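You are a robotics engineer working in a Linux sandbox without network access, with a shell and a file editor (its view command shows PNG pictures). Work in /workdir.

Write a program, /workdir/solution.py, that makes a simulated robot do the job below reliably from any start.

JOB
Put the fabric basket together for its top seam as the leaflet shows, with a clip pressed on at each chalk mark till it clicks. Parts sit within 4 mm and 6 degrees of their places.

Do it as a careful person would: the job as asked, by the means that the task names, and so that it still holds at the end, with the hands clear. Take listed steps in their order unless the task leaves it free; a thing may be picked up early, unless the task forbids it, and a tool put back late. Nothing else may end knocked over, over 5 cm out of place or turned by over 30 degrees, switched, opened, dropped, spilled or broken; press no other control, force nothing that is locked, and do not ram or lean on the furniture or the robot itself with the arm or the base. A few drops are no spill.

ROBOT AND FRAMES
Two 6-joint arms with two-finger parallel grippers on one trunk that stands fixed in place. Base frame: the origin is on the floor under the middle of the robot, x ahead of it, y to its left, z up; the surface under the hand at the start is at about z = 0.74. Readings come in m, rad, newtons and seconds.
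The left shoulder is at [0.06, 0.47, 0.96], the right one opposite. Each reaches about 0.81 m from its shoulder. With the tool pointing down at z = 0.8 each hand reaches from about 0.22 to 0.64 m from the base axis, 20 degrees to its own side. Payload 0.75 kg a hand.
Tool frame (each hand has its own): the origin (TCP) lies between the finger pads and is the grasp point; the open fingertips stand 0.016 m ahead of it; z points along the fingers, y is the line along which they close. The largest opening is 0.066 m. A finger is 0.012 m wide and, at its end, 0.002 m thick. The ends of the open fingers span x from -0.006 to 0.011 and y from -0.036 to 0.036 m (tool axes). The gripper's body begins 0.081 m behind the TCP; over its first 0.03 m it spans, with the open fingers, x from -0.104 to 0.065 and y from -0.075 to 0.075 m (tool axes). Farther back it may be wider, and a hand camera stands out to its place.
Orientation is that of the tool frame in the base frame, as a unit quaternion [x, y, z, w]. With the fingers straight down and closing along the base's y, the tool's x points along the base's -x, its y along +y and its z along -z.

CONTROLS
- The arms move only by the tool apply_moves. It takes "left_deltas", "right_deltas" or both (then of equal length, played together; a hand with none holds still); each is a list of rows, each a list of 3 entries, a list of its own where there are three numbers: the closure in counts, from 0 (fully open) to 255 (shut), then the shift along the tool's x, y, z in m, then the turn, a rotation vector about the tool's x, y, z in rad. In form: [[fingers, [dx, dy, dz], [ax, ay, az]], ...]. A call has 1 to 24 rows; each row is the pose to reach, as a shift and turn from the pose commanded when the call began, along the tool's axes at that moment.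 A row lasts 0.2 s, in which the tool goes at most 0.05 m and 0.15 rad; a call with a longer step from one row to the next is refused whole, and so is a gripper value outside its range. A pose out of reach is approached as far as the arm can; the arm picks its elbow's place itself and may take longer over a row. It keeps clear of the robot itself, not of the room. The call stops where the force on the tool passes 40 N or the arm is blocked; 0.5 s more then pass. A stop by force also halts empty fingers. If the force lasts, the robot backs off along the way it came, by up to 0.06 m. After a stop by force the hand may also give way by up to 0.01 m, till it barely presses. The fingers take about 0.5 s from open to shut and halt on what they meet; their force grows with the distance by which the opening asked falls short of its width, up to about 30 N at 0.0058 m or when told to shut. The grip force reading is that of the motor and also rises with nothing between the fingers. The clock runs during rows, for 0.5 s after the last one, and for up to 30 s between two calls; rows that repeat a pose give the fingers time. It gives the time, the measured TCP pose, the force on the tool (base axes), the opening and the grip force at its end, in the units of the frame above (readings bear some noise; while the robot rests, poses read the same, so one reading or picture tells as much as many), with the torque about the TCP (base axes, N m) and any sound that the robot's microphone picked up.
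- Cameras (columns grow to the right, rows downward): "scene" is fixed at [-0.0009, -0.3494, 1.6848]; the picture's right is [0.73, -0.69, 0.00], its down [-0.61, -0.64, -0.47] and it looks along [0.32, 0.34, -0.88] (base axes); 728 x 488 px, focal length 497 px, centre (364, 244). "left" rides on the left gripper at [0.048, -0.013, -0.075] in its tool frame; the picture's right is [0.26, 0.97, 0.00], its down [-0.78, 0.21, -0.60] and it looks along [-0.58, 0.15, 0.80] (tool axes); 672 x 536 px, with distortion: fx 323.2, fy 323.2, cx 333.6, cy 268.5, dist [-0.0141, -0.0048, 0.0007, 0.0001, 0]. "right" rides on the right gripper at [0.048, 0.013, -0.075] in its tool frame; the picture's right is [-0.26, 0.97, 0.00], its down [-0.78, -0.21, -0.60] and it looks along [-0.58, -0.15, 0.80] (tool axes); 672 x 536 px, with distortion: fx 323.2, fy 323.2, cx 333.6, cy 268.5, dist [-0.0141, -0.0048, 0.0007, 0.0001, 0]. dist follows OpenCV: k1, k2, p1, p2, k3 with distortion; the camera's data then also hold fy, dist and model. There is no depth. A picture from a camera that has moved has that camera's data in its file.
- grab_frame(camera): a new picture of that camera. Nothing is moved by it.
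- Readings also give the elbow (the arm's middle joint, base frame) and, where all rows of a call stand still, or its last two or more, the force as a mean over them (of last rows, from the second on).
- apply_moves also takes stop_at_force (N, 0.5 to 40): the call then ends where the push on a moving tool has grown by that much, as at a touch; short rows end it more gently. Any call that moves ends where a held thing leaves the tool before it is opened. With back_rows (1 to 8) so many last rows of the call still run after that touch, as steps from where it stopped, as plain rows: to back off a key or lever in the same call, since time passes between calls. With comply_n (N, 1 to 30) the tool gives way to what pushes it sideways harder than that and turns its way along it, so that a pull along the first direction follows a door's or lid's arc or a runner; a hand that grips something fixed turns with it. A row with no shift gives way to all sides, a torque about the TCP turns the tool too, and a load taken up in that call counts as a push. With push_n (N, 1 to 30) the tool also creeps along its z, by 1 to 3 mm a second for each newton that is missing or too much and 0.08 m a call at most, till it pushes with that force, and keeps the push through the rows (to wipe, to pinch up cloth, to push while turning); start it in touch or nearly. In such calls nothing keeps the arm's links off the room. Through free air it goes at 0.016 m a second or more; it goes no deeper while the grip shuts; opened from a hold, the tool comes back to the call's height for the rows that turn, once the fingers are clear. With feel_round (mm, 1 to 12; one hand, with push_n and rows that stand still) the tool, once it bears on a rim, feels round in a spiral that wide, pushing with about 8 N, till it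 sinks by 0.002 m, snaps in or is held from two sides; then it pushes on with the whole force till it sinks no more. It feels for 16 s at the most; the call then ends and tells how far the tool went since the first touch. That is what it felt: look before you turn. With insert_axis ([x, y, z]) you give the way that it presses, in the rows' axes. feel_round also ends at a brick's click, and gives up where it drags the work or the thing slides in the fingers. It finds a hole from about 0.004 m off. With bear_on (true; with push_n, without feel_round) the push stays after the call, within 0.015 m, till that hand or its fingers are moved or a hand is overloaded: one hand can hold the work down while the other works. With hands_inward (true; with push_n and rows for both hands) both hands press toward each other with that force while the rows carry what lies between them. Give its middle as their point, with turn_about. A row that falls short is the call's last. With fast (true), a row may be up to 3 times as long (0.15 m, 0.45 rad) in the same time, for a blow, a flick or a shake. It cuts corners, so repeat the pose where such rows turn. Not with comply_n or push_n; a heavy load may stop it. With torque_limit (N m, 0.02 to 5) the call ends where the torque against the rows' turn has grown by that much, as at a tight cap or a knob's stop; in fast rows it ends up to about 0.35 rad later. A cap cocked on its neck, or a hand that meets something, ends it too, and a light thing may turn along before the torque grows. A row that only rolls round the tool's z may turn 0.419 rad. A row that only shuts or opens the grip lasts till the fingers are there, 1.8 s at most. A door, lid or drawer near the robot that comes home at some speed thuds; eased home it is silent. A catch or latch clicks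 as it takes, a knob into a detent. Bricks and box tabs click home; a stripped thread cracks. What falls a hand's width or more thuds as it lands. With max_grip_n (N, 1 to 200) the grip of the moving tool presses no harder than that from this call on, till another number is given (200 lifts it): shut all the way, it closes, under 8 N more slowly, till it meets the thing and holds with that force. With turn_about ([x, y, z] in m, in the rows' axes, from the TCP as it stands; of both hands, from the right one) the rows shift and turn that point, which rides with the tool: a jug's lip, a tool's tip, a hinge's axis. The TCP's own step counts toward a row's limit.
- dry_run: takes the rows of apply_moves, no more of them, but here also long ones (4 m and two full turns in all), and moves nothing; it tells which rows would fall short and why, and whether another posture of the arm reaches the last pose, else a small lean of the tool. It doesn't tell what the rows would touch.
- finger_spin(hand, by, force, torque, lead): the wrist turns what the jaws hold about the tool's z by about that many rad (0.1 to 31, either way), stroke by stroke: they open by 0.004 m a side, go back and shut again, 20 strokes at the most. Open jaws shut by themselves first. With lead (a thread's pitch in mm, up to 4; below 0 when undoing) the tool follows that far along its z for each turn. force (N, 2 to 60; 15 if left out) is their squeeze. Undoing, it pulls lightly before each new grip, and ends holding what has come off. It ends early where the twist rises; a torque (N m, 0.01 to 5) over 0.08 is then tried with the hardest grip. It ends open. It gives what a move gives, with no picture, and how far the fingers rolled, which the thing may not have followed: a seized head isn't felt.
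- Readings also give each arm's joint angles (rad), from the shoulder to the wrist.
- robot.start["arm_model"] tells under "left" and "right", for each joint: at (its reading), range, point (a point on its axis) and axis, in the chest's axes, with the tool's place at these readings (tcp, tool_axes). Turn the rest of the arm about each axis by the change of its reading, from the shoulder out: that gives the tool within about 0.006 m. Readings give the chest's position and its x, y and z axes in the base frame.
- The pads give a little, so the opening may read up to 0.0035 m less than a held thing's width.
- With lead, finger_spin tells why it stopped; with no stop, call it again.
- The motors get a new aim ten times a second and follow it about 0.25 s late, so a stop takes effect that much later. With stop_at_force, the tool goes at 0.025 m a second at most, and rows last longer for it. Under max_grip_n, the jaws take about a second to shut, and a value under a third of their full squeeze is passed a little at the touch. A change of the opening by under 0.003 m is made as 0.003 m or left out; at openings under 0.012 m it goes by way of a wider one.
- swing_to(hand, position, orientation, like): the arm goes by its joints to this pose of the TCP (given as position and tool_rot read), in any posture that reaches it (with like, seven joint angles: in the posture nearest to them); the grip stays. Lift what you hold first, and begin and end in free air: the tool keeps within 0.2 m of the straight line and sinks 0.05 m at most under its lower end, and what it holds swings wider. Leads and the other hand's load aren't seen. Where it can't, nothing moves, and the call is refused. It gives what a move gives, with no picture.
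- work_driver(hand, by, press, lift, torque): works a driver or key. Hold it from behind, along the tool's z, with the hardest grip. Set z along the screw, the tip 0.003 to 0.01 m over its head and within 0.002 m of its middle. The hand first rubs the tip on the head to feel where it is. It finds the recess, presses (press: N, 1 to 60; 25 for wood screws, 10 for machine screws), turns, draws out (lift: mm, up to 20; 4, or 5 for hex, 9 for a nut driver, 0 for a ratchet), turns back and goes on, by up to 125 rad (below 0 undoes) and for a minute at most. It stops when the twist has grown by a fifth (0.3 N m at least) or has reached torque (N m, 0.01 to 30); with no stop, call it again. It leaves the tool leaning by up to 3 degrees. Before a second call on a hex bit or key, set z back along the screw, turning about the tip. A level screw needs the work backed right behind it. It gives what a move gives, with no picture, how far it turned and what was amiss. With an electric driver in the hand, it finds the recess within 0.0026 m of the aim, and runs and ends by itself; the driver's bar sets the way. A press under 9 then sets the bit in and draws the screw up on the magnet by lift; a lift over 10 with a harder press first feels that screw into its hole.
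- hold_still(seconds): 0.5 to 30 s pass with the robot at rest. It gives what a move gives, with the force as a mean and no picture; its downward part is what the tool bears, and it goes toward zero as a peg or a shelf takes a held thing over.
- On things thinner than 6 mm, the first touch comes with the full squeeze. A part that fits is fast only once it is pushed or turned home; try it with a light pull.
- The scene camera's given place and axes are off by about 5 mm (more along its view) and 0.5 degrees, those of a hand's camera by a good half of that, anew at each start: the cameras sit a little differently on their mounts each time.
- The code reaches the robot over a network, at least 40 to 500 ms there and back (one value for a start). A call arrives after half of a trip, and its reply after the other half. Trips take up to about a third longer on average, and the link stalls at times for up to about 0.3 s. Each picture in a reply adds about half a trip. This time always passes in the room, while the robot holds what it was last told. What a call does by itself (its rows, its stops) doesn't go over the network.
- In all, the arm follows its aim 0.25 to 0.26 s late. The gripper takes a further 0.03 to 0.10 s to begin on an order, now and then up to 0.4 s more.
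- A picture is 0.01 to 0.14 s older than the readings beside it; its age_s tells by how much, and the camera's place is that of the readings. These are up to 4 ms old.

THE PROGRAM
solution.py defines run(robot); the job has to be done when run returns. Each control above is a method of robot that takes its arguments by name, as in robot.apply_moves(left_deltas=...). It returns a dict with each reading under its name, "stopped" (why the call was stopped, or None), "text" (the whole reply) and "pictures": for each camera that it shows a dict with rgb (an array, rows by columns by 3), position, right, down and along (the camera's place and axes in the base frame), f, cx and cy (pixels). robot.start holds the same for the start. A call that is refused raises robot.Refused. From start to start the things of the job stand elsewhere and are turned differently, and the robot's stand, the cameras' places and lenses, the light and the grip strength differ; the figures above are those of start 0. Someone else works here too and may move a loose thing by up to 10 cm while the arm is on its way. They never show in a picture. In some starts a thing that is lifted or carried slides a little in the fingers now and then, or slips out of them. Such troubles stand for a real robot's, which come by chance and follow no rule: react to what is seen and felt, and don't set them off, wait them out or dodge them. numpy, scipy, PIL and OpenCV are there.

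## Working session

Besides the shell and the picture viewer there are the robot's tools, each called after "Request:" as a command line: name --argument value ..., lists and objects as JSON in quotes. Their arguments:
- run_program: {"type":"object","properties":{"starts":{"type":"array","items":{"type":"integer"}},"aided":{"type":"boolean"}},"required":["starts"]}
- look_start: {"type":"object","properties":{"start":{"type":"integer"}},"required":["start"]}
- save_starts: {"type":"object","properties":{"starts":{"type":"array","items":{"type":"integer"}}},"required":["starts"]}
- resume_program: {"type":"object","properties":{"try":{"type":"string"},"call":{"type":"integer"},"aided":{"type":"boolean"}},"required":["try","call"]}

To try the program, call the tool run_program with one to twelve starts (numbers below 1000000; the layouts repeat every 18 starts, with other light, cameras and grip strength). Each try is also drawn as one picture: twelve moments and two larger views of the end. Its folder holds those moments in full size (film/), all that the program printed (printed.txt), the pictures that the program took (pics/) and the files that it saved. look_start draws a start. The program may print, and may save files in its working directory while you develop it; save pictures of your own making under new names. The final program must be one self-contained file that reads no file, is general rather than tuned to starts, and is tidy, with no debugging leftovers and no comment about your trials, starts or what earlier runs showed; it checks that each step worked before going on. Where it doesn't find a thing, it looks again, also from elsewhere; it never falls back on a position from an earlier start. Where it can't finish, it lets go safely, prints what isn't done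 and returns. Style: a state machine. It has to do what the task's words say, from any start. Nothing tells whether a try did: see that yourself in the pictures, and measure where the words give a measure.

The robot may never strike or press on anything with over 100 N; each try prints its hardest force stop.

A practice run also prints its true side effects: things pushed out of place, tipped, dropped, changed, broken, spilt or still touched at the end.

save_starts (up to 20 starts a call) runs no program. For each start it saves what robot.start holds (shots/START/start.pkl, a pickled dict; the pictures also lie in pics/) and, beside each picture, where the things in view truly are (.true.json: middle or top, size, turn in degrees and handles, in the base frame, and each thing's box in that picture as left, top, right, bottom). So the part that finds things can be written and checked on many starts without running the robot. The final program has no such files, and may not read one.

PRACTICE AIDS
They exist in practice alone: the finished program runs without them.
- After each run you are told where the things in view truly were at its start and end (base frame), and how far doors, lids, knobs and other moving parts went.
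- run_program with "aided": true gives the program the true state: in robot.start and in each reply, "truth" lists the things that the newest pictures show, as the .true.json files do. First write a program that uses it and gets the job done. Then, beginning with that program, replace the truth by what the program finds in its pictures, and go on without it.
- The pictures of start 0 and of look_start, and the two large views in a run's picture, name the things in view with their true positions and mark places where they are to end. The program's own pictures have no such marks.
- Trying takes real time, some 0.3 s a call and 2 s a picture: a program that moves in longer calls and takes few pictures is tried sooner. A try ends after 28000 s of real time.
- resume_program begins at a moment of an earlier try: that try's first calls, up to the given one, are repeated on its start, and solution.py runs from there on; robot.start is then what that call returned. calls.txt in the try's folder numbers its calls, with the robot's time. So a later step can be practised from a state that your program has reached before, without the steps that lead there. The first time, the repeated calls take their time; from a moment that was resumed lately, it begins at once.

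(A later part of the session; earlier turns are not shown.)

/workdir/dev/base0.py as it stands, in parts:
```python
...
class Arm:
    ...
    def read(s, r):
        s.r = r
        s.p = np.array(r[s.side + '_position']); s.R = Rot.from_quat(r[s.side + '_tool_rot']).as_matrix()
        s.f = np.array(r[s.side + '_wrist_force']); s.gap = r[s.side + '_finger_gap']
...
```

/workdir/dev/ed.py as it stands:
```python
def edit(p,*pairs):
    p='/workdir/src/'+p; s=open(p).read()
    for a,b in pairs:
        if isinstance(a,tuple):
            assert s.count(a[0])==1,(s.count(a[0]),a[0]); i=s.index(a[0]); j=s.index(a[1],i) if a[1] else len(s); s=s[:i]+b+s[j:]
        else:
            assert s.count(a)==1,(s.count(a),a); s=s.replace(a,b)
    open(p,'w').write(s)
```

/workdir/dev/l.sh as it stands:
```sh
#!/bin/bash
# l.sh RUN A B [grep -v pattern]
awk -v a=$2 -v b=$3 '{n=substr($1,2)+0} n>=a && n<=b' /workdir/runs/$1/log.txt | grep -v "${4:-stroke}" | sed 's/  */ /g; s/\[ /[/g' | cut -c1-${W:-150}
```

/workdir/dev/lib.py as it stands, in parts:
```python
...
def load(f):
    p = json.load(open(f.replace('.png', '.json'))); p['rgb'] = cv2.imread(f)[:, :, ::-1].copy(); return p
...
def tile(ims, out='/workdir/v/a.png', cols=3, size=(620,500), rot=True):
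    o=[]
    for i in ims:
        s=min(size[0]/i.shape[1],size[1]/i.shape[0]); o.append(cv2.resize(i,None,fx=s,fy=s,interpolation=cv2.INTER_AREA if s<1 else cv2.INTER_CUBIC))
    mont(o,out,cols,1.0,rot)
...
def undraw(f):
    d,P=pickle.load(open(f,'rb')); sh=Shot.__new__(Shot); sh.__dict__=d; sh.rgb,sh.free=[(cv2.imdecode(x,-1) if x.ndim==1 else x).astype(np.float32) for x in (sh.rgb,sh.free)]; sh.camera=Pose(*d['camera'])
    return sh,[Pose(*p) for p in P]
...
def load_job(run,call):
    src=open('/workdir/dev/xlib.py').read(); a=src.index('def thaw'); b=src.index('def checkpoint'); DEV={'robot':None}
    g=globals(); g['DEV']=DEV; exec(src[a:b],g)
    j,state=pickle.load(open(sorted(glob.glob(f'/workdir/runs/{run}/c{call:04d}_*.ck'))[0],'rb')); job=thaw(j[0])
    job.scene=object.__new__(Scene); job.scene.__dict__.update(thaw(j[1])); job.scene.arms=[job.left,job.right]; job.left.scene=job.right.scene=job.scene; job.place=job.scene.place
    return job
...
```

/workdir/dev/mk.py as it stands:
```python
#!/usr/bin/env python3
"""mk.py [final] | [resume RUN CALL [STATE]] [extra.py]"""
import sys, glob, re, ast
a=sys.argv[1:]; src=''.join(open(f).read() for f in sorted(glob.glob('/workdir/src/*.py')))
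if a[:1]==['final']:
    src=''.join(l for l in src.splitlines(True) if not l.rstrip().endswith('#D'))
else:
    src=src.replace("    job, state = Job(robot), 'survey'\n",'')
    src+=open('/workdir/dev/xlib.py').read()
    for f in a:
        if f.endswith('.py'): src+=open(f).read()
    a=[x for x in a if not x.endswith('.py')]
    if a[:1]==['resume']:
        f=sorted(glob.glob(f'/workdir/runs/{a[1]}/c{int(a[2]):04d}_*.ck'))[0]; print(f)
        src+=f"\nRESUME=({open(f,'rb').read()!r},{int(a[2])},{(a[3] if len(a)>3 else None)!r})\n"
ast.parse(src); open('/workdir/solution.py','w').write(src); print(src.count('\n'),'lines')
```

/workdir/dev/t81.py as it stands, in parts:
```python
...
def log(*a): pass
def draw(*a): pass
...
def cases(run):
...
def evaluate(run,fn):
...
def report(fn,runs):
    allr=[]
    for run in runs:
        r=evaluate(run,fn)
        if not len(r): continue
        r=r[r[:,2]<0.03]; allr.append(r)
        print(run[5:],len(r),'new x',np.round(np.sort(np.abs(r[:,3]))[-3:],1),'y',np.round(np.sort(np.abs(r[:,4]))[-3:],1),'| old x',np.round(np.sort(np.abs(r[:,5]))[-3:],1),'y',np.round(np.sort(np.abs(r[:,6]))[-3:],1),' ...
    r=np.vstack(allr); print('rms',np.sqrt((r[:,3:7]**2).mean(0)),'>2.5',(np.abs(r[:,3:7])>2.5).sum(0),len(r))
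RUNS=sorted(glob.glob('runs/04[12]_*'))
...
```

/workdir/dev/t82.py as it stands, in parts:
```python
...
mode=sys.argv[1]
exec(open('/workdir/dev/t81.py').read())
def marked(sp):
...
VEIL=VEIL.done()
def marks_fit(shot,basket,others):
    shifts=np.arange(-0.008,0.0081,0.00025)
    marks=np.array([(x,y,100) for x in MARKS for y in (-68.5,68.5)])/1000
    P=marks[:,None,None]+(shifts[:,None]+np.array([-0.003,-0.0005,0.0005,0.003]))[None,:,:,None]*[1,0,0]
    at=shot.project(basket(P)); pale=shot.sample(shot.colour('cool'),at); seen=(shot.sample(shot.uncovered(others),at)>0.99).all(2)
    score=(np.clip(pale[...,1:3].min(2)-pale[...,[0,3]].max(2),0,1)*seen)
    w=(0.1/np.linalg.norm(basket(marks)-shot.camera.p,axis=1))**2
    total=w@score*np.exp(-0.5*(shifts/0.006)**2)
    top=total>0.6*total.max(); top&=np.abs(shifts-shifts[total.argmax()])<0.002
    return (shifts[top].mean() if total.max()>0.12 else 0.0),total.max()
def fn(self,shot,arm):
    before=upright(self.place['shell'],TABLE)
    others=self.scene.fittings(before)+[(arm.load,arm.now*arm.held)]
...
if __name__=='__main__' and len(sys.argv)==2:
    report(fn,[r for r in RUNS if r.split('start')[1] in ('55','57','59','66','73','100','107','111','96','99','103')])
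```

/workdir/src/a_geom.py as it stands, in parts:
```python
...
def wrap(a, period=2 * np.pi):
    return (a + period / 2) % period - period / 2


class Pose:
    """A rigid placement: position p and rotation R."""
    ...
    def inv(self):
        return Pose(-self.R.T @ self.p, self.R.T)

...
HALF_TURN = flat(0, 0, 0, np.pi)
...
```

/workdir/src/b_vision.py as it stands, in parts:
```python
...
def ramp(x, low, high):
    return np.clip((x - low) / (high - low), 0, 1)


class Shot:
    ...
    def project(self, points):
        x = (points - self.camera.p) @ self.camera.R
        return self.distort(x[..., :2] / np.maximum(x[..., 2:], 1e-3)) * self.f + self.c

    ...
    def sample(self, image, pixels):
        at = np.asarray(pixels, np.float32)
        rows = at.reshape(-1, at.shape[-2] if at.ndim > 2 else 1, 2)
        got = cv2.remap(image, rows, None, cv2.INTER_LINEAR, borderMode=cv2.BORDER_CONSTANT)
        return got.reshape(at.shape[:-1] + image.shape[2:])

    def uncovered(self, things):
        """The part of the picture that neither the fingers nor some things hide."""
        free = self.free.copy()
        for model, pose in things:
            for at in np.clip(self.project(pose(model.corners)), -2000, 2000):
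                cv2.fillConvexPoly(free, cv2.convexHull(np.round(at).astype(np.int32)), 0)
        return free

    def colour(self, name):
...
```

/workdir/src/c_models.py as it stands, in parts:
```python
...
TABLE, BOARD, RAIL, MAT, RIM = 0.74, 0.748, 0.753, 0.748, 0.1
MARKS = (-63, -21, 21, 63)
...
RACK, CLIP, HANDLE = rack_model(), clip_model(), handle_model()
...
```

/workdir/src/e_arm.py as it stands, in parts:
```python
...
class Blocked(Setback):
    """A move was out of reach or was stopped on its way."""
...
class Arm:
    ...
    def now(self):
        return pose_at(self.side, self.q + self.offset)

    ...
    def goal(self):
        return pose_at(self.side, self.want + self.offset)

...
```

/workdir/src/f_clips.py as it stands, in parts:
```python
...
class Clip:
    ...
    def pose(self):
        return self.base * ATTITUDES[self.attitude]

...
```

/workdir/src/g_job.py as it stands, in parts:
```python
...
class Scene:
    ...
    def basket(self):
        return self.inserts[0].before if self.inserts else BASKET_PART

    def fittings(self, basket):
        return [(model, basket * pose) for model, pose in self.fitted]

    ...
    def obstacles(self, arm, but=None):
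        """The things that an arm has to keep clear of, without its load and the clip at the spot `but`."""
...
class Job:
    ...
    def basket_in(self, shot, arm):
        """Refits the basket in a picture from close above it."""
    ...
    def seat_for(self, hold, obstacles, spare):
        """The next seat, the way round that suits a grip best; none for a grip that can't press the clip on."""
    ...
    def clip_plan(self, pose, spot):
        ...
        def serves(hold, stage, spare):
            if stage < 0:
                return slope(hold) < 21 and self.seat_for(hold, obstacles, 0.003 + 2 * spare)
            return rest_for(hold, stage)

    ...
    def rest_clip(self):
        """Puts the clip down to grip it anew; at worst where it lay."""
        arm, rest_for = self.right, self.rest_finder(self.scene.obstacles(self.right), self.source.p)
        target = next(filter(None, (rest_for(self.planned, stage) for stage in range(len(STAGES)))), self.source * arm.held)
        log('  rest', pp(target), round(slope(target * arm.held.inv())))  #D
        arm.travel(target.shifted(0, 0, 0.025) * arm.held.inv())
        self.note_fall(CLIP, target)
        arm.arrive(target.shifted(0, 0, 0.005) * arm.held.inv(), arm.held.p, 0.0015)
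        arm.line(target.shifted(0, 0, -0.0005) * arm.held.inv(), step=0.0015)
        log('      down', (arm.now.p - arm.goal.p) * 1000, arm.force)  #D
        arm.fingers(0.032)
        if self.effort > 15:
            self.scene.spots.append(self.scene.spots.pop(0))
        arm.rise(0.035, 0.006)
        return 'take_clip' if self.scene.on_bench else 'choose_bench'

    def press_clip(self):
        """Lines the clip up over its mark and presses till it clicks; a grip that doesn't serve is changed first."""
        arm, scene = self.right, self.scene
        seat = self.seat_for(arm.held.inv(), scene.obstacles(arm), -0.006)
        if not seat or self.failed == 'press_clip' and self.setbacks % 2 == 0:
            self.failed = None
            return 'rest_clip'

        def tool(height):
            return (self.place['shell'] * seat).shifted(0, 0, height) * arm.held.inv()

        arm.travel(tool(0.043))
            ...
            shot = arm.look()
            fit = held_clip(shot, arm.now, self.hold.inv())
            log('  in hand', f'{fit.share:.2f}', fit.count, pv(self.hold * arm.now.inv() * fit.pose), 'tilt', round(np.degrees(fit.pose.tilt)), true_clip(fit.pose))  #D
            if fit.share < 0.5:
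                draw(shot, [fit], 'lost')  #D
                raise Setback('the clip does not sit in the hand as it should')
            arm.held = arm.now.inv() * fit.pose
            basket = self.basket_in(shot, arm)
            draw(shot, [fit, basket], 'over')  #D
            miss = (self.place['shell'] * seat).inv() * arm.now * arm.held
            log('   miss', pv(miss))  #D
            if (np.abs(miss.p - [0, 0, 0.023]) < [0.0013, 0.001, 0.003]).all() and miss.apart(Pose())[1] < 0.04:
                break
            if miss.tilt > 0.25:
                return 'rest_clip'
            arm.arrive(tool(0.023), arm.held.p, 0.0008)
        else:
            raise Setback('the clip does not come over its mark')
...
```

```bash
cd /workdir; cat > dev/t83.py <<'E'
import sys; sys.argv=['x','m','no']
exec(open('/workdir/dev/t82.py').read())
ims=[]
def fn2(job,shot,arm):
    fit=fn(job,shot,arm); B=job.place['shell']; seat=job.scene.seats[0].p
    im=shot.rgb[:,:,::-1].clip(0,255).astype(np.uint8); k=3; im=cv2.resize(im,None,fx=k,fy=k,interpolation=cv2.INTER_CUBIC)
    for x in MARKS:
        for y in (-68.5,68.5):
            a=(shot.project(B(np.array([x,y,100])/1000))+0.5)*k; cv2.circle(im,tuple(a.astype(int).tolist()),4,(255,0,0),-1)
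    P=np.array([(x,y,100) for x in np.arange(-90,91,3) for y in (-70,70)]+[(x,y,100) for y in np.arange(-66,67,3) for x in (-95,95)])/1000
    for a in (shot.project(B(P))+0.5)*k: cv2.circle(im,tuple(a.astype(int).tolist()),2,(0,255,255),-1)
    ims.append(im[300:1500,700:1700]); return fit
r=evaluate('runs/041_start55',fn2); print(r)
true,cs=cases('runs/041_start55'); idx={c[1]:i for i,c in enumerate(cs)}
tile([ims[idx[c]] for c in (514,555,557)],size=(600,720))
E
python3 dev/t83.py
```

```text
[[400.     0.     0.04   5.04  -1.84   5.05  -1.86   0.57   0.66   0.01]
 [403.     0.     0.02   4.33  -2.56   4.44  -2.56   0.47   0.2   -0.01]
 [425.     1.     0.04   3.39  -1.18   4.08  -1.17   0.93   0.59   0.01]
 [427.     1.     0.02   3.41  -1.14   4.    -1.07   0.9    0.    -0.04]
 [451.     2.     0.04   1.57  -0.89   1.64  -0.89   0.86   0.61  -0.05]
 [455.     2.     0.02   1.09  -0.68   1.44  -0.68   0.94   0.    -0.02]
 [476.     3.     0.04   0.57  -0.75   0.95  -0.71   0.83   0.44   0.07]
 [479.     3.     0.02   0.72  -0.57   0.7   -0.58   0.89   0.51   0.06]
 [499.     4.     0.04  -2.89   1.2   -2.92   1.23   0.55   0.     0.32]
 [502.     4.     0.02  -1.17   1.12  -1.     1.11   0.63   0.    -0.07]
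 [506.     4.     0.02  -3.21   0.69  -3.13   0.7    0.66   0.    -0.  ]
 [510.     4.     0.02  -5.66   0.92  -5.55   0.95   0.68   0.    -0.09]
 [514.     4.     0.02  -6.89   0.9   -6.88   0.9    0.69   0.    -0.01]
 [523.     4.     0.04   1.     0.6   -2.48   1.06   0.71   0.    -0.36]
 [525.     4.     0.02   0.62   0.9   -1.31   1.16   0.72   0.     2.66]
 [553.     4.     0.04   1.56  -0.62  -0.78  -0.4    0.65   0.     1.89]
 [555.     4.     0.02  -5.09   1.03  -6.13   0.76   0.5    0.     0.59]
 [557.     4.     0.03   0.83  -0.51   0.81  -0.5    0.67   0.     0.01]
 [559.     4.     0.03  -6.58   0.52  -6.58   0.5    0.47   0.    -0.01]
 [563.     4.     0.02   0.46  -0.4    0.57  -0.45   0.54   0.    -0.08]
 [570.     4.     0.04   0.63   0.47   0.67   0.42   0.59   0.    -0.02]
 [573.     4.     0.03  -5.39   1.13  -6.28   1.1    0.53   0.     0.03]
 [577.     4.     0.03   1.05  -0.88   1.04  -0.89   0.8    0.    -0.01]
 [580.     4.     0.03  -6.51   0.81  -6.29   0.9    0.51   0.    -0.12]
 [582.     4.     0.03  -0.07  -0.48  -0.1   -0.47   0.63   0.     0.03]
 [610.     4.     0.05   0.04  -0.15   0.32  -0.55   0.67   0.    -0.21]
 [612.     4.     0.03   0.6    1.03   0.71   1.05   0.49   0.    -0.07]
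 [635.     5.     0.04  -0.7    0.45  -0.67   0.44   0.83   0.    -0.03]
 [639.     5.     0.02   0.39   0.99   0.38   1.03   0.87   0.     0.01]
 [661.     6.     0.04   0.65   1.45   0.64   1.46   0.73   0.     0.01]
 [663.     6.     0.02  -0.72   1.44  -0.33   1.54   0.74   0.     0.02]
 [667.     6.     0.02  -0.48   1.55  -0.09   1.49   0.61   0.    -0.05]]
```

View /workdir/v/a.png

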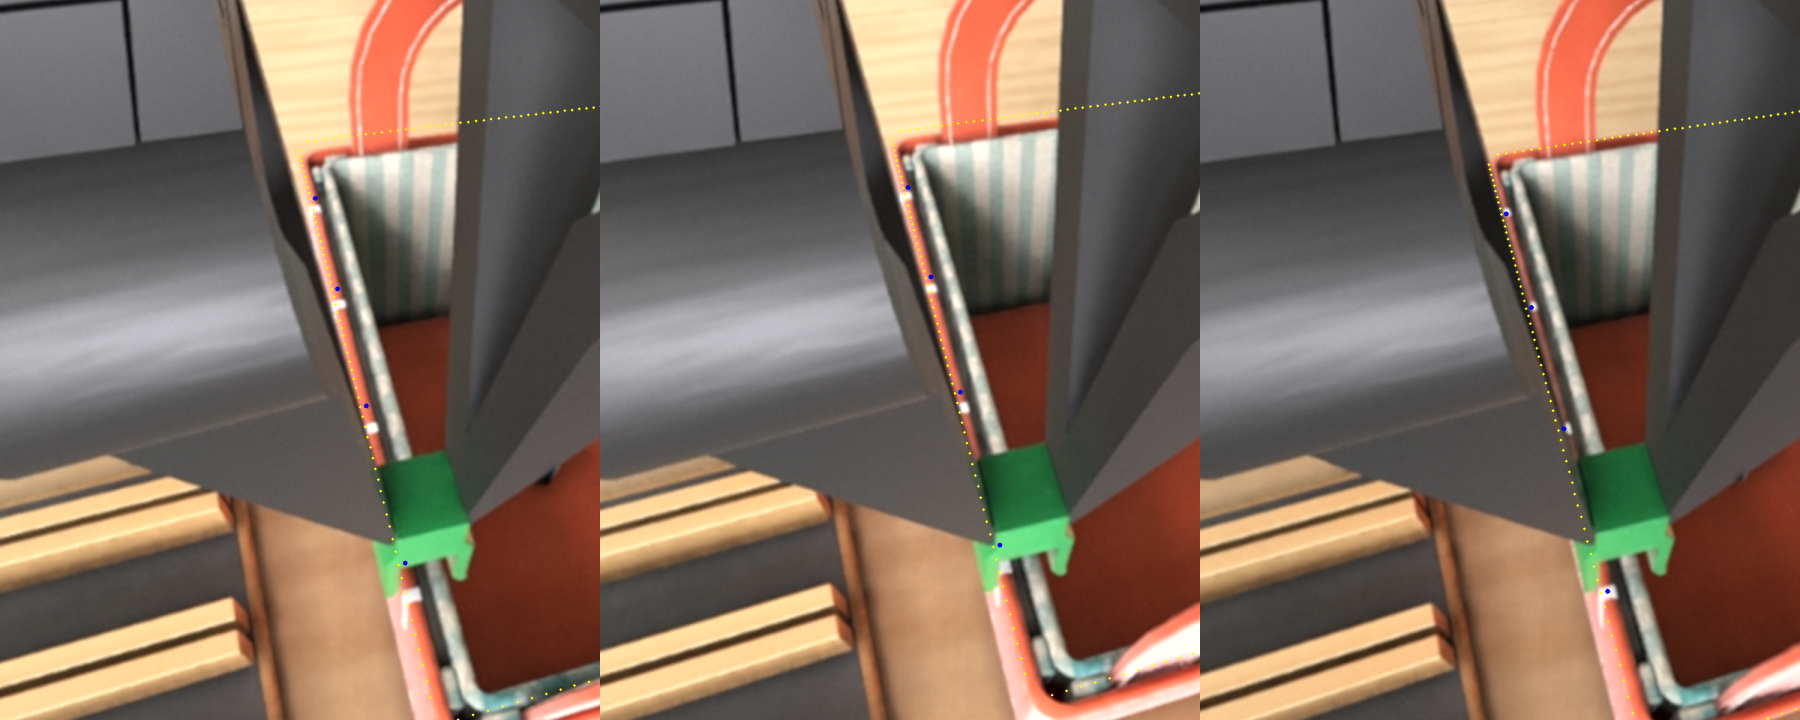

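```bash
cd /workdir; python3 - <<'E'
s=open('dev/t82.py').read()
a=s.index('def marks_fit'); b=s.index('def fn(')
s=s[:a]+'''def marks_fit(shot,basket,others):
    shifts=np.arange(-0.009,0.0091,0.00025)
    marks=np.array([[(x,s*y,100) for y in (67.7,68.5,69.3)] for x in MARKS for s in (-1,1)])/1000
    along=(shifts[:,None]+[-0.003,0.003,-0.0004,0.0004])[...,None]*[1,0,0]
    pale=shot.sample(shot.colour('cool'),shot.project(basket(marks[:,:,None,None]+along)))
    score=ramp(pale[...,2:].min(3)-pale[...,:2].max(3),0.15,0.7).max(1)
    w=np.minimum(1,0.13/np.linalg.norm(basket(marks[:,0])-shot.camera.p,axis=1))
    total=w@score
    best=(total*np.exp(-0.5*(shifts/0.008)**2)).argmax()
    top=(total>0.6*total[best])&(np.abs(shifts-shifts[best])<0.0025)
    return (shifts[top].mean() if total[best]>0.6 else 0.0),total[best]
'''+s[b:]
s=s.replace("report(fn,[r for r in RUNS if r.split('start')[1] in ('55','57','59','66','73','100','107','111','96','99','103')])","report(fn,RUNS[int(os.environ['K'])::2])")
open('dev/t82.py','w').write(s)
s=open('dev/t81.py').read()
s=s.replace("np.round(np.min(r[:,7]),2),flush","np.round(np.min(r[:,7]),2),'marks',np.round(np.percentile(r[:,8],[0,25,50]),1),flush")
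open('dev/t81.py','w').write(s)
E
(K=0 python3 dev/t82.py m > /tmp/a.txt 2>&1 & K=1 python3 dev/t82.py m > /tmp/b.txt 2>&1; wait); cat /tmp/a.txt /tmp/b.txt
```

```text
041_start55 21 new x [1.6 3.3 4.1] y [1.4 1.5 2.6] | old x [6.3 6.6 6.9] y [1.5 1.5 2.6] share 0.46 marks [0.7 1.5 2. ]
041_start59 8 new x [1.8 3.7 3.9] y [1.4 1.8 1.9] | old x [1.9 3.6 3.6] y [1.4 1.7 1.9] share 0.54 marks [0.  0.7 1. ]
041_start68 7 new x [1.5 1.5 2.3] y [1.  1.4 1.8] | old x [1.2 1.4 2.1] y [1.  1.4 1.8] share 0.75 marks [0.9 1.  1.6]
041_start72 8 new x [2.2 2.3 3. ] y [1.1 1.2 1.4] | old x [1.8 2.  2. ] y [1.1 1.2 1.4] share 0.69 marks [0.9 1.  1.3]
041_start75 6 new x [1.1 1.4 2. ] y [1.1 1.4 1.4] | old x [0.8 0.8 1.4] y [1.1 1.4 1.4] share 0.73 marks [0.9 1.2 1.9]
042_start100 10 new x [3.2 3.7 6.1] y [0.8 0.9 2.1] | old x [2.5 2.5 3.1] y [0.8 0.9 2.1] share 0.64 marks [0.  0.8 1.3]
042_start103 18 new x [1.3 1.3 2.4] y [1.5 1.7 2.2] | old x [1.8 2.1 2.4] y [1.7 1.8 2.2] share 0.7 marks [0.  0.8 0.9]
042_start107 7 new x [2.  2.1 2.7] y [0.9 1.  1. ] | old x [2.3 2.3 2.8] y [0.9 1.  1. ] share 0.76 marks [0.7 1.  1.6]
042_start92 13 new x [1.8 2.8 8.5] y [0.7 0.8 1.2] | old x [1.5 1.6 2.6] y [0.7 0.7 1.3] share 0.75 marks [0.  0.7 1. ]
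042_start96 12 new x [3.2 4.3 7.4] y [3.9 4.5 6.1] | old x [2.5 3.5 4.7] y [3.8 4.5 6.1] share 0.64 marks [0.  0.6 1.3]
042_start98 7 new x [1.1 1.2 2. ] y [0.8 1.2 1.3] | old x [1.2 1.6 2. ] y [0.8 1.2 1.2] share 0.66 marks [0.  0.6 1. ]
rms [1.97 1.28 2.12 1.3 ] >2.5 [18  5 18  5] 117
041_start57 14 new x [2.9 3.  3.2] y [1.1 1.2 1.3] | old x [2.2 2.6 3.5] y [1.  1.2 1.2] share 0.62 marks [0.9 1.  1.7]
041_start66 11 new x [1.6 1.7 2.1] y [1.  1.1 1.2] | old x [1.5 1.5 2.2] y [1.1 1.1 1.2] share 0.48 marks [0.  1.  1.3]
041_start70 11 new x [1.3 2.1 2.5] y [0.9 1.1 1.5] | old x [1.9 1.9 2.6] y [0.9 1.1 1.5] share 0.58 marks [0.6 0.9 1. ]
041_start73 10 new x [3.  3.5 4.2] y [1.3 1.3 1.6] | old x [2.9 4.1 4.4] y [1.3 1.4 1.6] share 0.56 marks [0.9 0.9 1.2]
041_start76 7 new x [1.3 1.6 2. ] y [0.9 1.  1.3] | old x [1.9 2.  2.1] y [0.9 1.  1.3] share 0.55 marks [0.9 0.9 1. ]
042_start101 7 new x [1.3 1.4 2.8] y [0.7 1.  1.4] | old x [1.2 1.7 2.4] y [0.7 1.  1.6] share 0.57 marks [0.6 0.9 1. ]
042_start105 7 new x [0.9 1.  1.7] y [1.1 1.5 1.7] | old x [1.2 1.4 1.8] y [1.  1.5 1.7] share 0.76 marks [0.9 1.  1. ]
042_start111 8 new x [2.4 6.2 8.1] y [2.3 2.3 2.4] | old x [1.7 2.5 2.7] y [2.3 2.4 2.5] share 0.64 marks [0.1 0.7 1. ]
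042_start93 8 new x [1.1 1.3 1.5] y [1.7 1.9 1.9] | old x [1.4 1.4 1.8] y [1.6 1.7 2. ] share 0.67 marks [0.  0.9 1.3]
042_start97 7 new x [0.9 1.  2.4] y [0.9 0.9 1. ] | old x [0.8 1.1 2.7] y [0.9 0.9 1. ] share 0.56 marks [0.9 1.  1.1]
042_start99 7 new x [1.7 1.9 3.2] y [0.8 1.  1.4] | old x [1.7 2.  3.1] y [0.8 1.  1.1] share 0.51 marks [1.  1.3 1.6]
rms [1.79 0.98 1.53 0.99] >2.5 [12  0 12  1] 97
```

```bash
cd /workdir; cat > dev/t84.py <<'E'
import sys; K=int(sys.argv[1]); sys.argv=['x','','no']
exec(open('/workdir/dev/t82.py').read())
out=[]
for run in RUNS[K::2]:
    true,cs=cases(run); last=None
    for ck,call,f,off in cs:
        if off is None: continue
        if ck!=last: job=load_job(run[5:],ck); last=ck
        shot,(clip,old)=undraw(f); seat=job.scene.seats[0].p; tp=true if abs(wrap(true.yaw-old.yaw))<1.5 else true*HALF_TURN
        t=tp.inv()(clip.p+off)-seat; err=(old.inv()(clip.p)-seat-t)*1000
        shifts=np.arange(-0.009,0.0091,0.00025)
        marks=np.array([[(x,s*y,100) for y in (67.7,68.5,69.3)] for x in MARKS for s in (-1,1)])/1000
        along=(shifts[:,None]+[-0.003,0.003,-0.0004,0.0004])[...,None]*[1,0,0]
        at=shot.project(old(marks[:,:,None,None]+along))
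        out.append(dict(run=run[5:],call=call,n=8-len(job.scene.seats),h=t[2],err=err,rgb=shot.sample(shot.rgb,at),d=np.linalg.norm(old(marks[:,0])-shot.camera.p,axis=1),
            free=shot.sample(shot.uncovered([x for x in job.scene.fittings(old)]+[(CLIP,clip)]),at),things=None,seat=seat))
pickle.dump(out,open(f'/tmp/marks{K}.pkl','wb'))
E
(python3 dev/t84.py 0 & python3 dev/t84.py 1; wait); cat > dev/t85.py <<'E'
import pickle,numpy as np
np.set_printoptions(precision=1,suppress=True,linewidth=200)
D=sum((pickle.load(open(f'/tmp/marks{k}.pkl','rb')) for k in (0,1)),[])
def ramp(x,a,b): return np.clip((x-a)/(b-a),0,1)
shifts=np.arange(-9,9.1,0.25)
def est(c,thr,sig,white):
    rgb=c['rgb']; top=rgb.max(-1)+8; pale=ramp((rgb[...,0]-rgb[...,1])/top,0.4,0)
    sc=ramp(pale[...,2:].min(3)-pale[...,:2].max(3),0.15,0.7)
    if white:
        lo=np.log(rgb.min(-1)+10); sc=sc*ramp(lo[...,2:].min(3)-lo[...,:2].max(3),0.05,0.35)*(top[...,2:].min(3)>0.8*top[...,:2].max(3))
    score=sc.max(1); w=np.minimum(1,0.13/c['d']); total=w@score
    m=total*np.exp(-0.5*(shifts/sig)**2); best=m.argmax()
    t=(total>0.6*total[best])&(np.abs(shifts-shifts[best])<2.5)
    return (shifts[t].mean() if m[best]>thr else 0),total[best]
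old=np.array([c['err'][0] for c in D]); print('old',np.sqrt((old**2).mean()),(np.abs(old)>3).sum(),(np.abs(old)>4.5).sum(),len(D))
for white in (0,1):
  for thr,sig in ((0.3,8),(0.5,8),(0.7,8),(0.9,8),(0.5,5),(0.3,5)):
    r=np.array([est(c,thr,sig,white) for c in D]); e=old-r[:,0]
    print(white,thr,sig,round(np.sqrt((e**2).mean()),2),(np.abs(e)>3).sum(),(np.abs(e)>4.5).sum(),(r[:,0]!=0).mean().round(2))
for c in D:
    s,t=est(c,0.5,8,1)
    if abs(c['err'][0]-s)>3.2 or abs(s)>2.5: print(c['run'],c['call'],c['n'],round(c['h']*1000),c['err'],round(s,1),round(t,2))
E
python3 dev/t85.py
```

```text
old 1.783038627689384 27 8 377
0 0.3 8 1.52 17 1 0.75
0 0.5 8 1.52 17 1 0.75
0 0.7 8 1.52 17 1 0.73
0 0.9 8 1.55 17 1 0.57
0 0.5 5 1.52 17 1 0.75
0 0.3 5 1.52 17 1 0.75
1 0.3 8 1.52 17 1 0.75
1 0.5 8 1.52 17 1 0.75
1 0.7 8 1.52 17 1 0.74
1 0.9 8 1.55 17 1 0.57
1 0.5 5 1.52 17 1 0.75
1 0.3 5 1.52 17 1 0.75
041_start55 400 0 44 [ 5.  -1.9  0.5] 0.2 4.14
041_start55 403 0 23 [ 4.4 -2.6  0.5] 0.5 2.89
041_start55 425 1 42 [ 4.1 -1.2 -0.6] 0.9 4.23
041_start55 427 1 23 [ 4.  -1.1  1.8] 0.8 2.22
041_start55 499 4 42 [-2.9  1.2  0.5] -3.6 2.57
041_start55 506 4 22 [-3.1  0.7  0.2] -3.2 2.26
041_start55 510 4 23 [-5.5  0.9  0.2] -6.4 2.11
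041_start55 514 4 23 [-6.9  0.9  1.2] -6.6 2.81
041_start55 523 4 41 [-2.5  1.1 -0.3] -2.9 0.9
041_start55 555 4 25 [-6.1  0.8 -1.5] -5.2 1.79
041_start55 559 4 25 [-6.6  0.5 -1.6] -6.5 1.65
041_start55 573 4 25 [-6.3  1.1 -1. ] -6.4 1.94
041_start55 580 4 25 [-6.3  0.9 -1.2] -5.5 2.14
041_start59 398 0 43 [ 4.3  1.4 -0.1] -0.1 2.49
041_start59 401 0 23 [3.6 0.3 0.9] -0.2 2.67
041_start59 403 0 22 [3.6 1.4 0.6] 0.0 2.67
042_start100 462 5 24 [-2.5 -0.2 -0.7] 1.0 1.63
042_start96 515 4 41 [4.3 6.  1.6] 0.0 3.02
042_start96 519 4 23 [4.7 6.1 0.3] 0.2 2.32
042_start96 638 6 25 [ 1.7  2.5 -1. ] -1.6 1.91
041_start57 427 0 23 [-0.1 -0.6  0.3] -2.9 2.25
041_start57 430 0 23 [ 1.  -0.7 -1.1] -2.4 2.66
041_start73 402 0 42 [ 3.7 -1.1 -0.2] 0.0 2.77
041_start73 405 0 25 [ 4.4 -1.3 -0.2] 0.4 3.18
041_start73 409 0 22 [ 4.1 -0.9 -0.2] 0.6 2.19
042_start99 429 3 23 [ 3.1  1.  -0.5] -0.1 1.0
```

```bash
cd /workdir; cat > dev/t86.py <<'E'
import sys; R=sys.argv[1:]; sys.argv=['x','m','no']
exec(open('/workdir/dev/t82.py').read())
old_marks=marks_fit; notes=[]
def marks_fit(*a):
    r=old_marks(*a); notes.append(r); return r
for run in R:
    notes.clear(); true,cs=cases('runs/'+run); r=evaluate('runs/'+run,fn); N={c[1]:n for c,n in zip(cs,notes)}
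    print(run)
    for row in r: print(row[[0,1,3,4,5,6,7,9]],np.array(N[int(row[0])])*[1000,1])
E
(python3 dev/t86.py 042_start92 042_start96 > /tmp/a.txt & python3 dev/t86.py 042_start111 042_start100 >/tmp/b.txt; wait); cat /tmp/a.txt /tmp/b.txt | awk '/start/ || ($4+0>2.8) || ($4+0<-2.8)'
```

```text
042_start92
042_start96
[379.     0.     2.35   3.6    2.74   3.62   0.8    0.01] [0.38 2.5 ]
[381.     0.     1.61   3.85   2.38   3.85   0.89   0.02] [0.75 1.93]
[515.     4.     4.21   5.9    4.29   5.97   0.83  -0.07] [0.   2.99]
[519.     4.     4.3    6.15   4.68   6.15   0.83  -0.01] [0.38 2.23]
[540.     5.     2.73   4.64   3.06   4.64   0.63  -0.  ] [0.38 1.6 ]
[544.     5.     2.89   4.54   3.49   4.53   0.64   0.  ] [0.63 1.65]
[636.     6.     2.59   3.1    0.45   2.99   0.78   0.2 ] [-1.    1.94]
042_start111
[430.     3.     1.43   3.14   1.34   3.24   0.77  -0.23] [0.25 1.54]
042_start100
```

```bash
cd /workdir; cat /tmp/a.txt /tmp/b.txt | tr -d '[]' | awk '/start/ || ($3+0>2.8) || ($3+0<-2.8) || ($9+0>2.8)|| ($9+0<-2.8)'
```

```text
042_start92
578.     6.    -3.46   0.03  -0.09  -0.02   0.84  -0.03 0. 0.
582.     6.    -8.52   0.38  -0.08   0.41   0.83  -0.   5.   0.67
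042_start96
515.     4.     4.21   5.9    4.29   5.97   0.83  -0.07 0.   2.99
519.     4.     4.3    6.15   4.68   6.15   0.83  -0.01 0.38 2.23
544.     5.     2.89   4.54   3.49   4.53   0.64   0.   0.63 1.65
634.     6.     2.9    2.54   0.11   2.56   0.74   0.37 -0.75  1.51
638.     6.     3.2    2.42   1.69   2.46   0.67   0.1  -1.5   1.91
659.     7.    -3.04   1.83   1.28   1.89   0.83   0.03 4.38 0.61
662.     7.    -2.99   1.46   1.9    1.45   0.65  -0.01 4.88 0.68
675.     7.    -4.15   2.73   0.65   2.6    0.83  -0.28 4.75 0.61
706.     7.    -7.39   1.39  -1.27   1.44   0.85   0.17 6.38 0.67
708.     7.    -7.4    1.09  -0.23   1.12   0.65   0.17 0. 0.
042_start111
553.     6.    -2.88   1.42  -2.64   1.41   0.86  -0.   0. 0.
557.     6.    -8.05   1.17  -0.91   1.     0.83   0.02 4.25 0.66
559.     6.    -6.24   1.     0.19   1.23   0.78   0.03 6.31 0.66
042_start100
460.     5.    -3.16  -0.87  -2.52  -0.86   0.71   0.09 0.75 1.64
462.     5.    -3.71  -0.21  -2.52  -0.24   0.64   0.02 1.25 1.63
505.     7.    -6.38  -0.09   0.22  -0.09   0.81   0.01 6.63 0.66
507.     7.    -6.11  -0.01  -0.28  -0.1    0.64  -0.32 0.   0.32
```

```bash
cd /workdir; cat >> src/c_models.py <<'E'


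def match_marks(shot, basket, seats):
    """Shifts the basket along its length till the chalk marks of some seats lie on pale spots of its rim."""
    shifts = np.arange(-0.009, 0.0091, 0.00025)
    marks = np.array([[(seat.p[0], np.sign(seat.p[1]) * y, RIM) for y in (0.0677, 0.0685, 0.0693)] for seat in seats])
    along = (shifts[:, None] + [-0.003, 0.003, -0.0004, 0.0004])[..., None] * [1, 0, 0]
    pale = shot.sample(shot.colour('cool'), shot.project(basket(marks[:, :, None, None] + along)))
    nearness = np.minimum(1, 0.13 / np.linalg.norm(basket(marks[:, 0]) - shot.camera.p, axis=1))
    score = nearness @ ramp(pale[..., 2:].min(3) - pale[..., :2].max(3), 0.15, 0.7).max(1)
    best = (score * np.exp(-0.5 * (shifts / 0.008) ** 2)).argmax()
    if score[best] < 0.7:
        return basket
    peak = (score > 0.6 * score[best]) & (np.abs(shifts - shifts[best]) < 0.0025)
    return basket * Pose([shifts[peak].mean(), 0, 0])
E
cat > /tmp/e8.py <<'E'
exec(open('dev/ed.py').read())
edit('g_job.py',('''            draw(shot, [fit, basket], 'over')  #D
''','''            self.place['shell'] = match_marks(shot, basket.pose, scene.seats)
            log('  marks', (basket.pose.inv() * self.place['shell']).p[0] * 1000)  #D
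            draw(shot, [fit, basket], 'over')  #D
'''),
("self.seat_for(hold, obstacles, 0.003 + 2 * spare)","self.seat_for(hold, obstacles, 0.003 + spare)"),
("seat = self.seat_for(arm.held.inv(), scene.obstacles(arm), -0.006)","seat = self.seat_for(arm.held.inv(), scene.obstacles(arm), -0.003)"),
('''        log('      down', (arm.now.p - arm.goal.p) * 1000, arm.force)  #D
        for force in (14, 21, 27):''','''        log('      down', (arm.now.p - arm.goal.p) * 1000, arm.force)  #D
        if arm.now.p[2] - arm.goal.p[2] > 0.0075:
            raise Blocked('the clip does not go down over the wall')
        for force in (14, 21, 27):'''))
E
python3 /tmp/e8.py; cat > dev/t87.py <<'E'
import sys; K=int(sys.argv[1])
exec(open('/workdir/dev/t81.py').read())
def fn(job,shot,arm):
    fit=job.basket_in(shot,arm); job.place['shell']=match_marks(shot,fit.pose,job.scene.seats); return fit
report(fn,RUNS[K::2])
E
(python3 dev/t87.py 0 > /tmp/a.txt 2>&1 & python3 dev/t87.py 1 > /tmp/b.txt 2>&1; wait); cat /tmp/a.txt /tmp/b.txt | cut -c1-105
```

```text
041_start55 21 new x [1.6 3.3 4.1] y [1.4 1.5 2.6] | old x [6.3 6.6 6.9] y [1.5 1.5 2.6] share 0.46 marks
041_start59 8 new x [1.8 3.7 3.9] y [1.4 1.8 1.9] | old x [1.9 3.6 3.6] y [1.4 1.7 1.9] share 0.54 marks 
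041_start68 7 new x [1.5 1.5 2.3] y [1.  1.4 1.8] | old x [1.2 1.4 2.1] y [1.  1.4 1.8] share 0.75 marks 
041_start72 8 new x [2.2 2.3 3. ] y [1.1 1.2 1.4] | old x [1.8 2.  2. ] y [1.1 1.2 1.4] share 0.69 marks 
041_start75 6 new x [1.1 1.4 2. ] y [1.1 1.4 1.4] | old x [0.8 0.8 1.4] y [1.1 1.4 1.4] share 0.73 marks 
042_start100 10 new x [2.6 3.2 3.7] y [0.8 0.9 2.1] | old x [2.5 2.5 3.1] y [0.8 0.9 2.1] share 0.64 mark
042_start103 18 new x [1.3 1.3 2.4] y [1.5 1.7 2.2] | old x [1.8 2.1 2.4] y [1.7 1.8 2.2] share 0.7 marks
042_start107 7 new x [2.  2.1 2.7] y [0.9 1.  1. ] | old x [2.3 2.3 2.8] y [0.9 1.  1. ] share 0.76 marks
042_start92 13 new x [1.8 2.8 3.5] y [0.7 0.8 1.2] | old x [1.5 1.6 2.6] y [0.7 0.7 1.3] share 0.75 marks
042_start96 12 new x [2.9 3.2 4.3] y [3.9 4.5 6.1] | old x [2.5 3.5 4.7] y [3.8 4.5 6.1] share 0.64 marks
042_start98 7 new x [1.1 1.2 2. ] y [0.8 1.2 1.3] | old x [1.2 1.6 2. ] y [0.8 1.2 1.2] share 0.66 marks 
rms [1.59 1.28 2.12 1.3 ] >2.5 [15  5 18  5] 117
041_start57 14 new x [2.9 3.  3.2] y [1.1 1.2 1.3] | old x [2.2 2.6 3.5] y [1.  1.2 1.2] share 0.62 marks
041_start66 11 new x [1.6 1.7 2.1] y [1.  1.1 1.2] | old x [1.5 1.5 2.2] y [1.1 1.1 1.2] share 0.48 marks
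041_start70 11 new x [1.3 2.1 2.5] y [0.9 1.1 1.5] | old x [1.9 1.9 2.6] y [0.9 1.1 1.5] share 0.58 marks
041_start73 10 new x [3.  3.5 4.2] y [1.3 1.3 1.4] | old x [2.9 4.1 4.4] y [1.3 1.4 1.6] share 0.56 marks
041_start76 7 new x [1.3 1.6 2. ] y [0.9 1.  1.3] | old x [1.9 2.  2.1] y [0.9 1.  1.3] share 0.55 marks 
042_start101 7 new x [1.2 1.4 2.8] y [0.7 1.  1.4] | old x [1.2 1.7 2.4] y [0.7 1.  1.6] share 0.57 marks
042_start105 7 new x [0.9 1.  1.7] y [1.1 1.5 1.7] | old x [1.2 1.4 1.8] y [1.  1.5 1.7] share 0.76 marks
042_start111 8 new x [2.4 3.2 3.8] y [2.3 2.3 2.4] | old x [1.7 2.5 2.7] y [2.3 2.4 2.5] share 0.64 marks
042_start93 8 new x [1.1 1.3 1.5] y [1.7 1.9 1.9] | old x [1.4 1.4 1.8] y [1.6 1.7 2. ] share 0.67 marks 
042_start97 7 new x [0.9 1.  2.4] y [0.9 0.9 1. ] | old x [0.8 1.1 2.7] y [0.9 0.9 1. ] share 0.56 marks 
042_start99 7 new x [1.7 1.9 3.2] y [0.8 1.  1.4] | old x [1.7 2.  3.1] y [0.8 1.  1.1] share 0.51 marks 
rms [1.54 0.98 1.53 0.99] >2.5 [12  0 12  1] 97
```

```bash
cd /workdir; grep -n "SETBACK" runs/041_start5[579]/log.txt runs/041_start68/log.txt runs/041_start7[0236]/log.txt | cut -c10-120; W=130 dev/l.sh 041_start57 246 266; echo ...; W=130 dev/l.sh 041_start57 312 330; echo; W=130 dev/l.sh 041_start68 22 75 | grep -v TRUE
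```

```text
start55/log.txt:257:[259] SETBACK in lower_sheet: the short stiffener has missed its gap
start55/log.txt:395:[383] SETBACK in take_clip: the grip has missed
start55/log.txt:532:[520] SETBACK in press_clip: the clip has not clicked
start55/log.txt:547:[531] SETBACK in press_clip: the clip has not clicked
start55/log.txt:588:[565] SETBACK in press_clip: the clip does not come over its mark
start55/log.txt:617:[583] SETBACK in press_clip: the clip does not come over its mark
start57/log.txt:264:[260] SETBACK in lower_sheet: the short stiffener has missed its gap
start57/log.txt:334:[325] SETBACK in lower_sheet: the handle has missed its gap
start59/log.txt:64:[63] SETBACK in take_insert: the pad is no longer there
start59/log.txt:588:[598] SETBACK in take_clip: the grip has missed
start68/log.txt:29:[36] SETBACK in put_insert: the part does not hang in the hand as it should
start68/log.txt:33:[39] SETBACK in put_insert: the part does not hang in the hand as it should
start73/log.txt:31:[37] SETBACK in put_insert: the shell is not where it was
start73/log.txt:376:[361] SETBACK in take_clip: the clip is no longer there
start73/log.txt:579:[579] SETBACK in take_clip: there is no clip at this spot
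start73/log.txt:638:[651] SETBACK in press_clip: the clip has not clicked
[248] gap 0.75 47 [0.25 -0. 0. ]
[248] miss [3.25 -0.33 -2.5 ]
[248] STATE lower_sheet t=529
[249] sink [-0.48 0.15 -0. ] [-0.56 -1.88 2.91] [1.8 -0.4 3.2]
[251] step 0.002 0 [1.5 -2.65 3.66] [-1. -3.1 13.8]
[253] step 0.003 0.02 [2.08 -0.41 5.15] [-1.9 -0.3 22.2]
[255] step 0.003 -0.02 [1.38 -0.86 3.4 ] [-0.2 -1.7 11.9]
[257] step 0.003 0.04 [0.31 0.44 3.39] [-1.7 -0.4 15.4]
[259] step 0.003 -0.04 [1.42 1.3 2.02] [1.7 0. 8.8]
[260] gap 0.65 95 [1.75 -2.75 0. ]
[260] SETBACK in lower_sheet: the short stiffener has missed its gap
[260] STATE recover t=552
[261] STATE put_sheet t=554
[263] basket 0.89 103 [-3.87 -0.22 -0.38] rot [-0.13 -0.14 -1.74]
[263] in hand 0.96 46 [10.48 -0.2 0.38] rot [-0.08 -10.62 -0.03]
...
[313] step 0.003 -0.02 [0.04 2.44 -2.44] [1.8 0.4 4.1]
[314] step 0.003 -0.02 [0.43 2.23 0.04] [4.7 2.6 7.5]
[315] step 0.003 -0.02 [0.92 2.92 2.04] [2.8 0.4 8.4]
[317] step 0.003 0.04 [-1.56 1.74 -3.35] [-0.3 0.3 1.1]
[318] step 0.003 0.04 [-1.26 1.63 -0.56] [0.4 0.4 2.5]
[319] step 0.003 0.04 [0.35 1.72 2.03] [2.8 0.4 8.3]
[321] step 0.003 -0.04 [-1.05 1.83 -3.23] [2.2 0. 0.8]
[322] step 0.003 -0.04 [-0.95 1.82 -0.63] [2.1 0.9 2.4]
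[323] step 0.003 -0.04 [-0.27 2.3 0.86] [4.9 1.2 6.9]
[324] step 0.003 -0.04 [0.12 2.98 2.85] [3.2 1.4 7.9]
[325] gap 0.86 94 [-0.75 0.5 0. ]
[325] SETBACK in lower_sheet: the handle has missed its gap
[325] STATE recover t=669
[326] STATE put_sheet t=671
[328] basket 0.74 193 [-1.14 -0.24 0.36] rot [-0.12 -0.19 0.26]
[328] in hand 1.00 43 [-12.3 -0.08 4.34] rot [-0.01 7.87 0.12]

[23] locate shell 0 0.94 220 [480.73 42.28 739.98] yaw -90.3 lean [-0.32 -0.34]
[23] learn [481.03 42.08 740.01] yaw -90.1 lean [-0.3 -0.25] [-0.01 0.22 -0.43 -2.31 -0.52 -0.71]
[23] STATE take_insert t=51
[25] locate lining 0 0.94 149 [524.15 302.03 749.04] yaw 87.4 lean [0.26 0.35]
[27] locate lining 1 0.95 155 [522.79 305.74 749.24] yaw 87.4 lean [-0.27 0.21]
[30] before 0.88 150 [-0.25 0.02 0.09] rot [-0.03 0.27 0.19]
[33] grasp [54.3 62.3 88. ] rot [180. -0. 0.] [-1.44 0.08 -2.03] rot [-0.28 -0.03 -0.3 ] 0.0021
[34] STATE put_insert t=72
[36] in hand 0.05 4 [-0.03 0.05 -0.01] rot [-0.01 -0.02 -0.07]
[36] SETBACK in put_insert: the part does not hang in the hand as it should
[36] STATE recover t=78
[37] STATE put_insert t=80
[39] in hand 0.08 6 [1.28 -0.62 0.11] rot [-0.42 -0.34 -0.25]
[39] SETBACK in put_insert: the part does not hang in the hand as it should
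[39] STATE recover t=82
[42] ## stopped in row 10 (left hand): the force on the tool changed by as much as was asked; the commanded pose now lies on the r
[45] STATE take_insert t=94
[47] locate lining 0 0.91 149 [525.25 308.3 749.24] yaw 88.4 lean [-0.14 0.03]
[50] before 0.83 144 [-0.49 0.06 0.63] rot [-0.07 0.2 0.16]
[52] grasp [54.3 62.3 88. ] rot [180. -0. 0.] [-1.8 1.85 -2.91] rot [-0.56 -0.59 -0.02] 0.0021
[53] STATE put_insert t=110
[55] in hand 0.80 59 [0.57 3.45 -1.7 ] rot [1.89 0.29 0.11]
[55] mouth 0.97 73 [0.75 3.28 0.9 ] rot [-0.06 0.05 -1.98]
[58] in hand 0.80 60 [0.04 0.17 0.08] rot [0.06 0.03 -0.01]
[58] mouth 0.95 61 [-0.42 0.22 0.13] rot [-0.02 0.02 0.08]
[58] miss [-0.02 0.13 110.49] rot [0.06 -0.03 0.09] [-0.1 -0.05 110.49]
[58] STATE lower_lining t=120
[59] sink [0.27 0.26 -0.42] [-2.04 0.73 1.62] [-0.4 -0.7 2.4]
[60] sink [0.33 0.18 1.06] [-1.82 0.58 5.91] [0.6 -0.9 2.3]
[62] sink [0.69 1. 0.25] [6. -1.65 4.02] [0.8 -1.8 2.6]
[65] STATE check_insert t=133
[67] locate shell 0 0.94 292 [483.8 43.82 739.65] yaw -92.0 lean [0.02 -0.36]
[67] check 0.93 65 [0.07 -0.74 0.17] rot [-0.7 -0.33 -0.41]
[67] STATE take_insert t=137
[69] locate pad 0 1.00 137 [372.83 313.31 752.9 ] yaw 87.6 lean [-0.09 -0.06]
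[71] locate pad 1 1.00 165 [372.26 314.13 752.23] yaw 87.5 lean [-0.21 -0.14]
[74] before 0.99 126 [-0.77 -0.3 0.17] rot [0.06 -0.32 0.08]
```

```bash
cd /workdir; python3 dev/mont.py -c 3 -s 0.55 runs/041_start68/d0036_held.jpg runs/041_start68/d0039_held.jpg runs/041_start68/d0055_held.jpg runs/041_start57/d0260_over.jpg runs/041_start57/d0325_over.jpg runs/041_start55/d0259_over.jpg; W=130 dev/l.sh 041_start57 296 312
```

```text
[300] in hand 1.00 52 [0.03 -0.1 0.25] rot [-0.05 -0.08 0.1 ]
[300] gap 0.83 177 [0.5 0. 0. ]
[303] gap 0.85 121 [0. -0.25 -0. ]
[303] miss [3.55 -0.36 -2.76]
[303] STATE lower_sheet t=633
[304] sink [-0.69 -0.26 0.01] [-1.22 -5.18 -0.2 ] [1.4 -0.4 3.2]
[306] step 0.002 0 [-0.26 1.75 0.71] [6. 1.4 7.8]
[307] step 0.002 0 [-0.07 2.34 2.7 ] [2.8 1.2 7.6]
[309] step 0.003 0.02 [1.32 1.46 -0.18] [3.7 0.3 7.9]
[310] step 0.003 0.02 [1.49 3.03 1.01] [5. 2.4 8.3]
[311] step 0.003 0.02 [1.69 3.22 3.52] [1.6 1.7 8.5]
```

View /workdir/v/a.png

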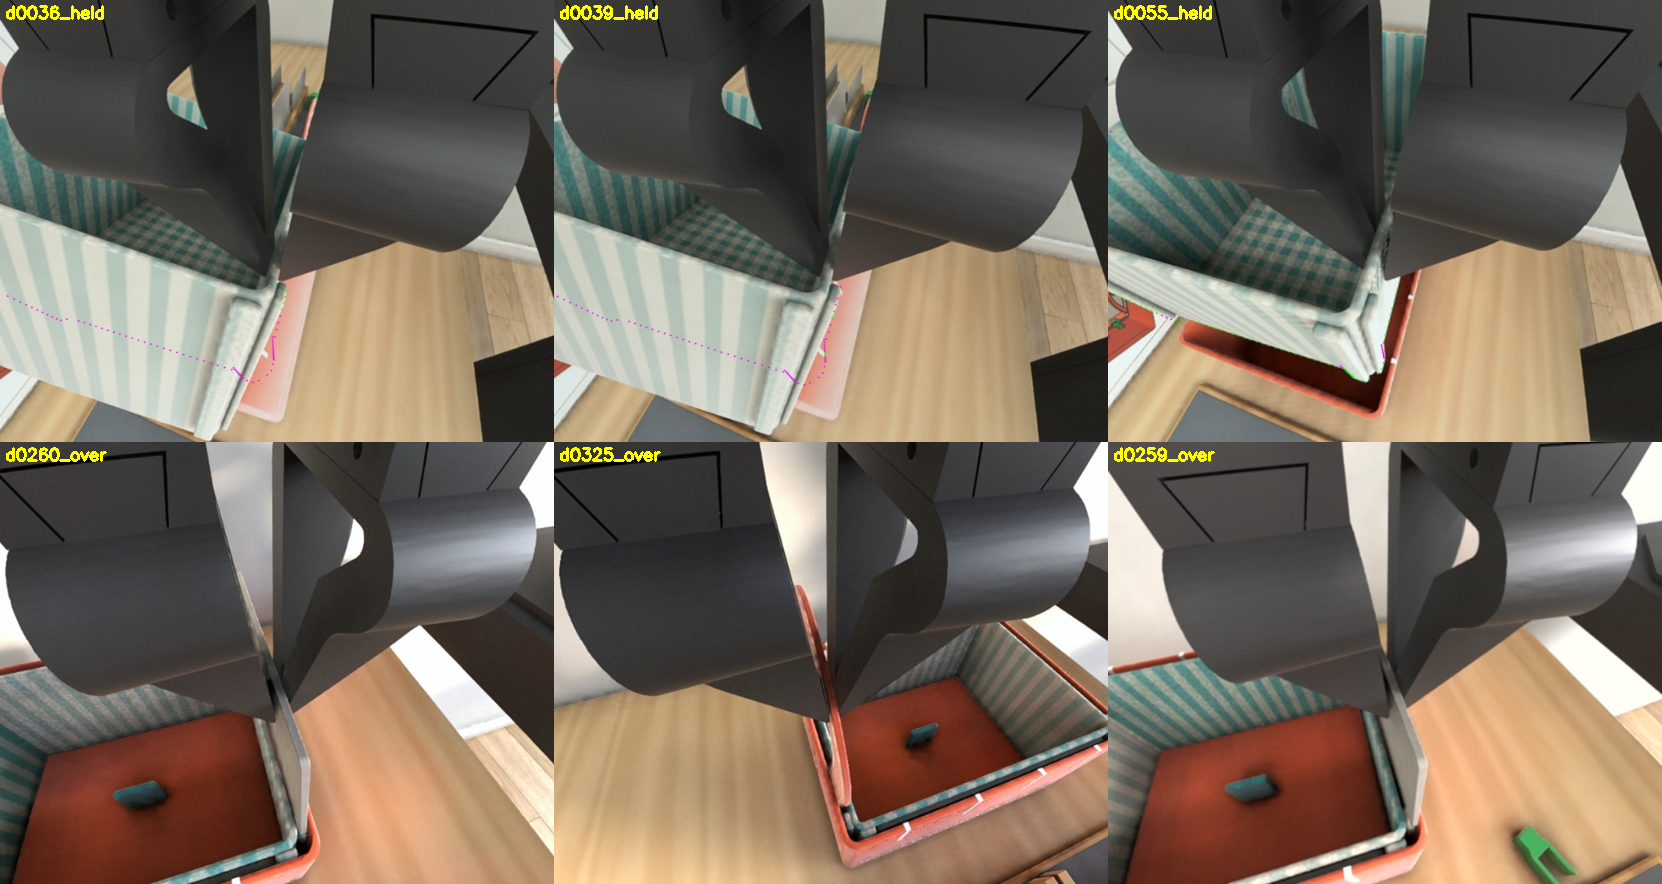

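```bash
cd /workdir; python3 dev/mk.py && python3 dev/names.py
```

```text
2171 lines
attr? shot __dict__ 2131
unused run
unused __mul__
unused __call__
unused __getattr__
```

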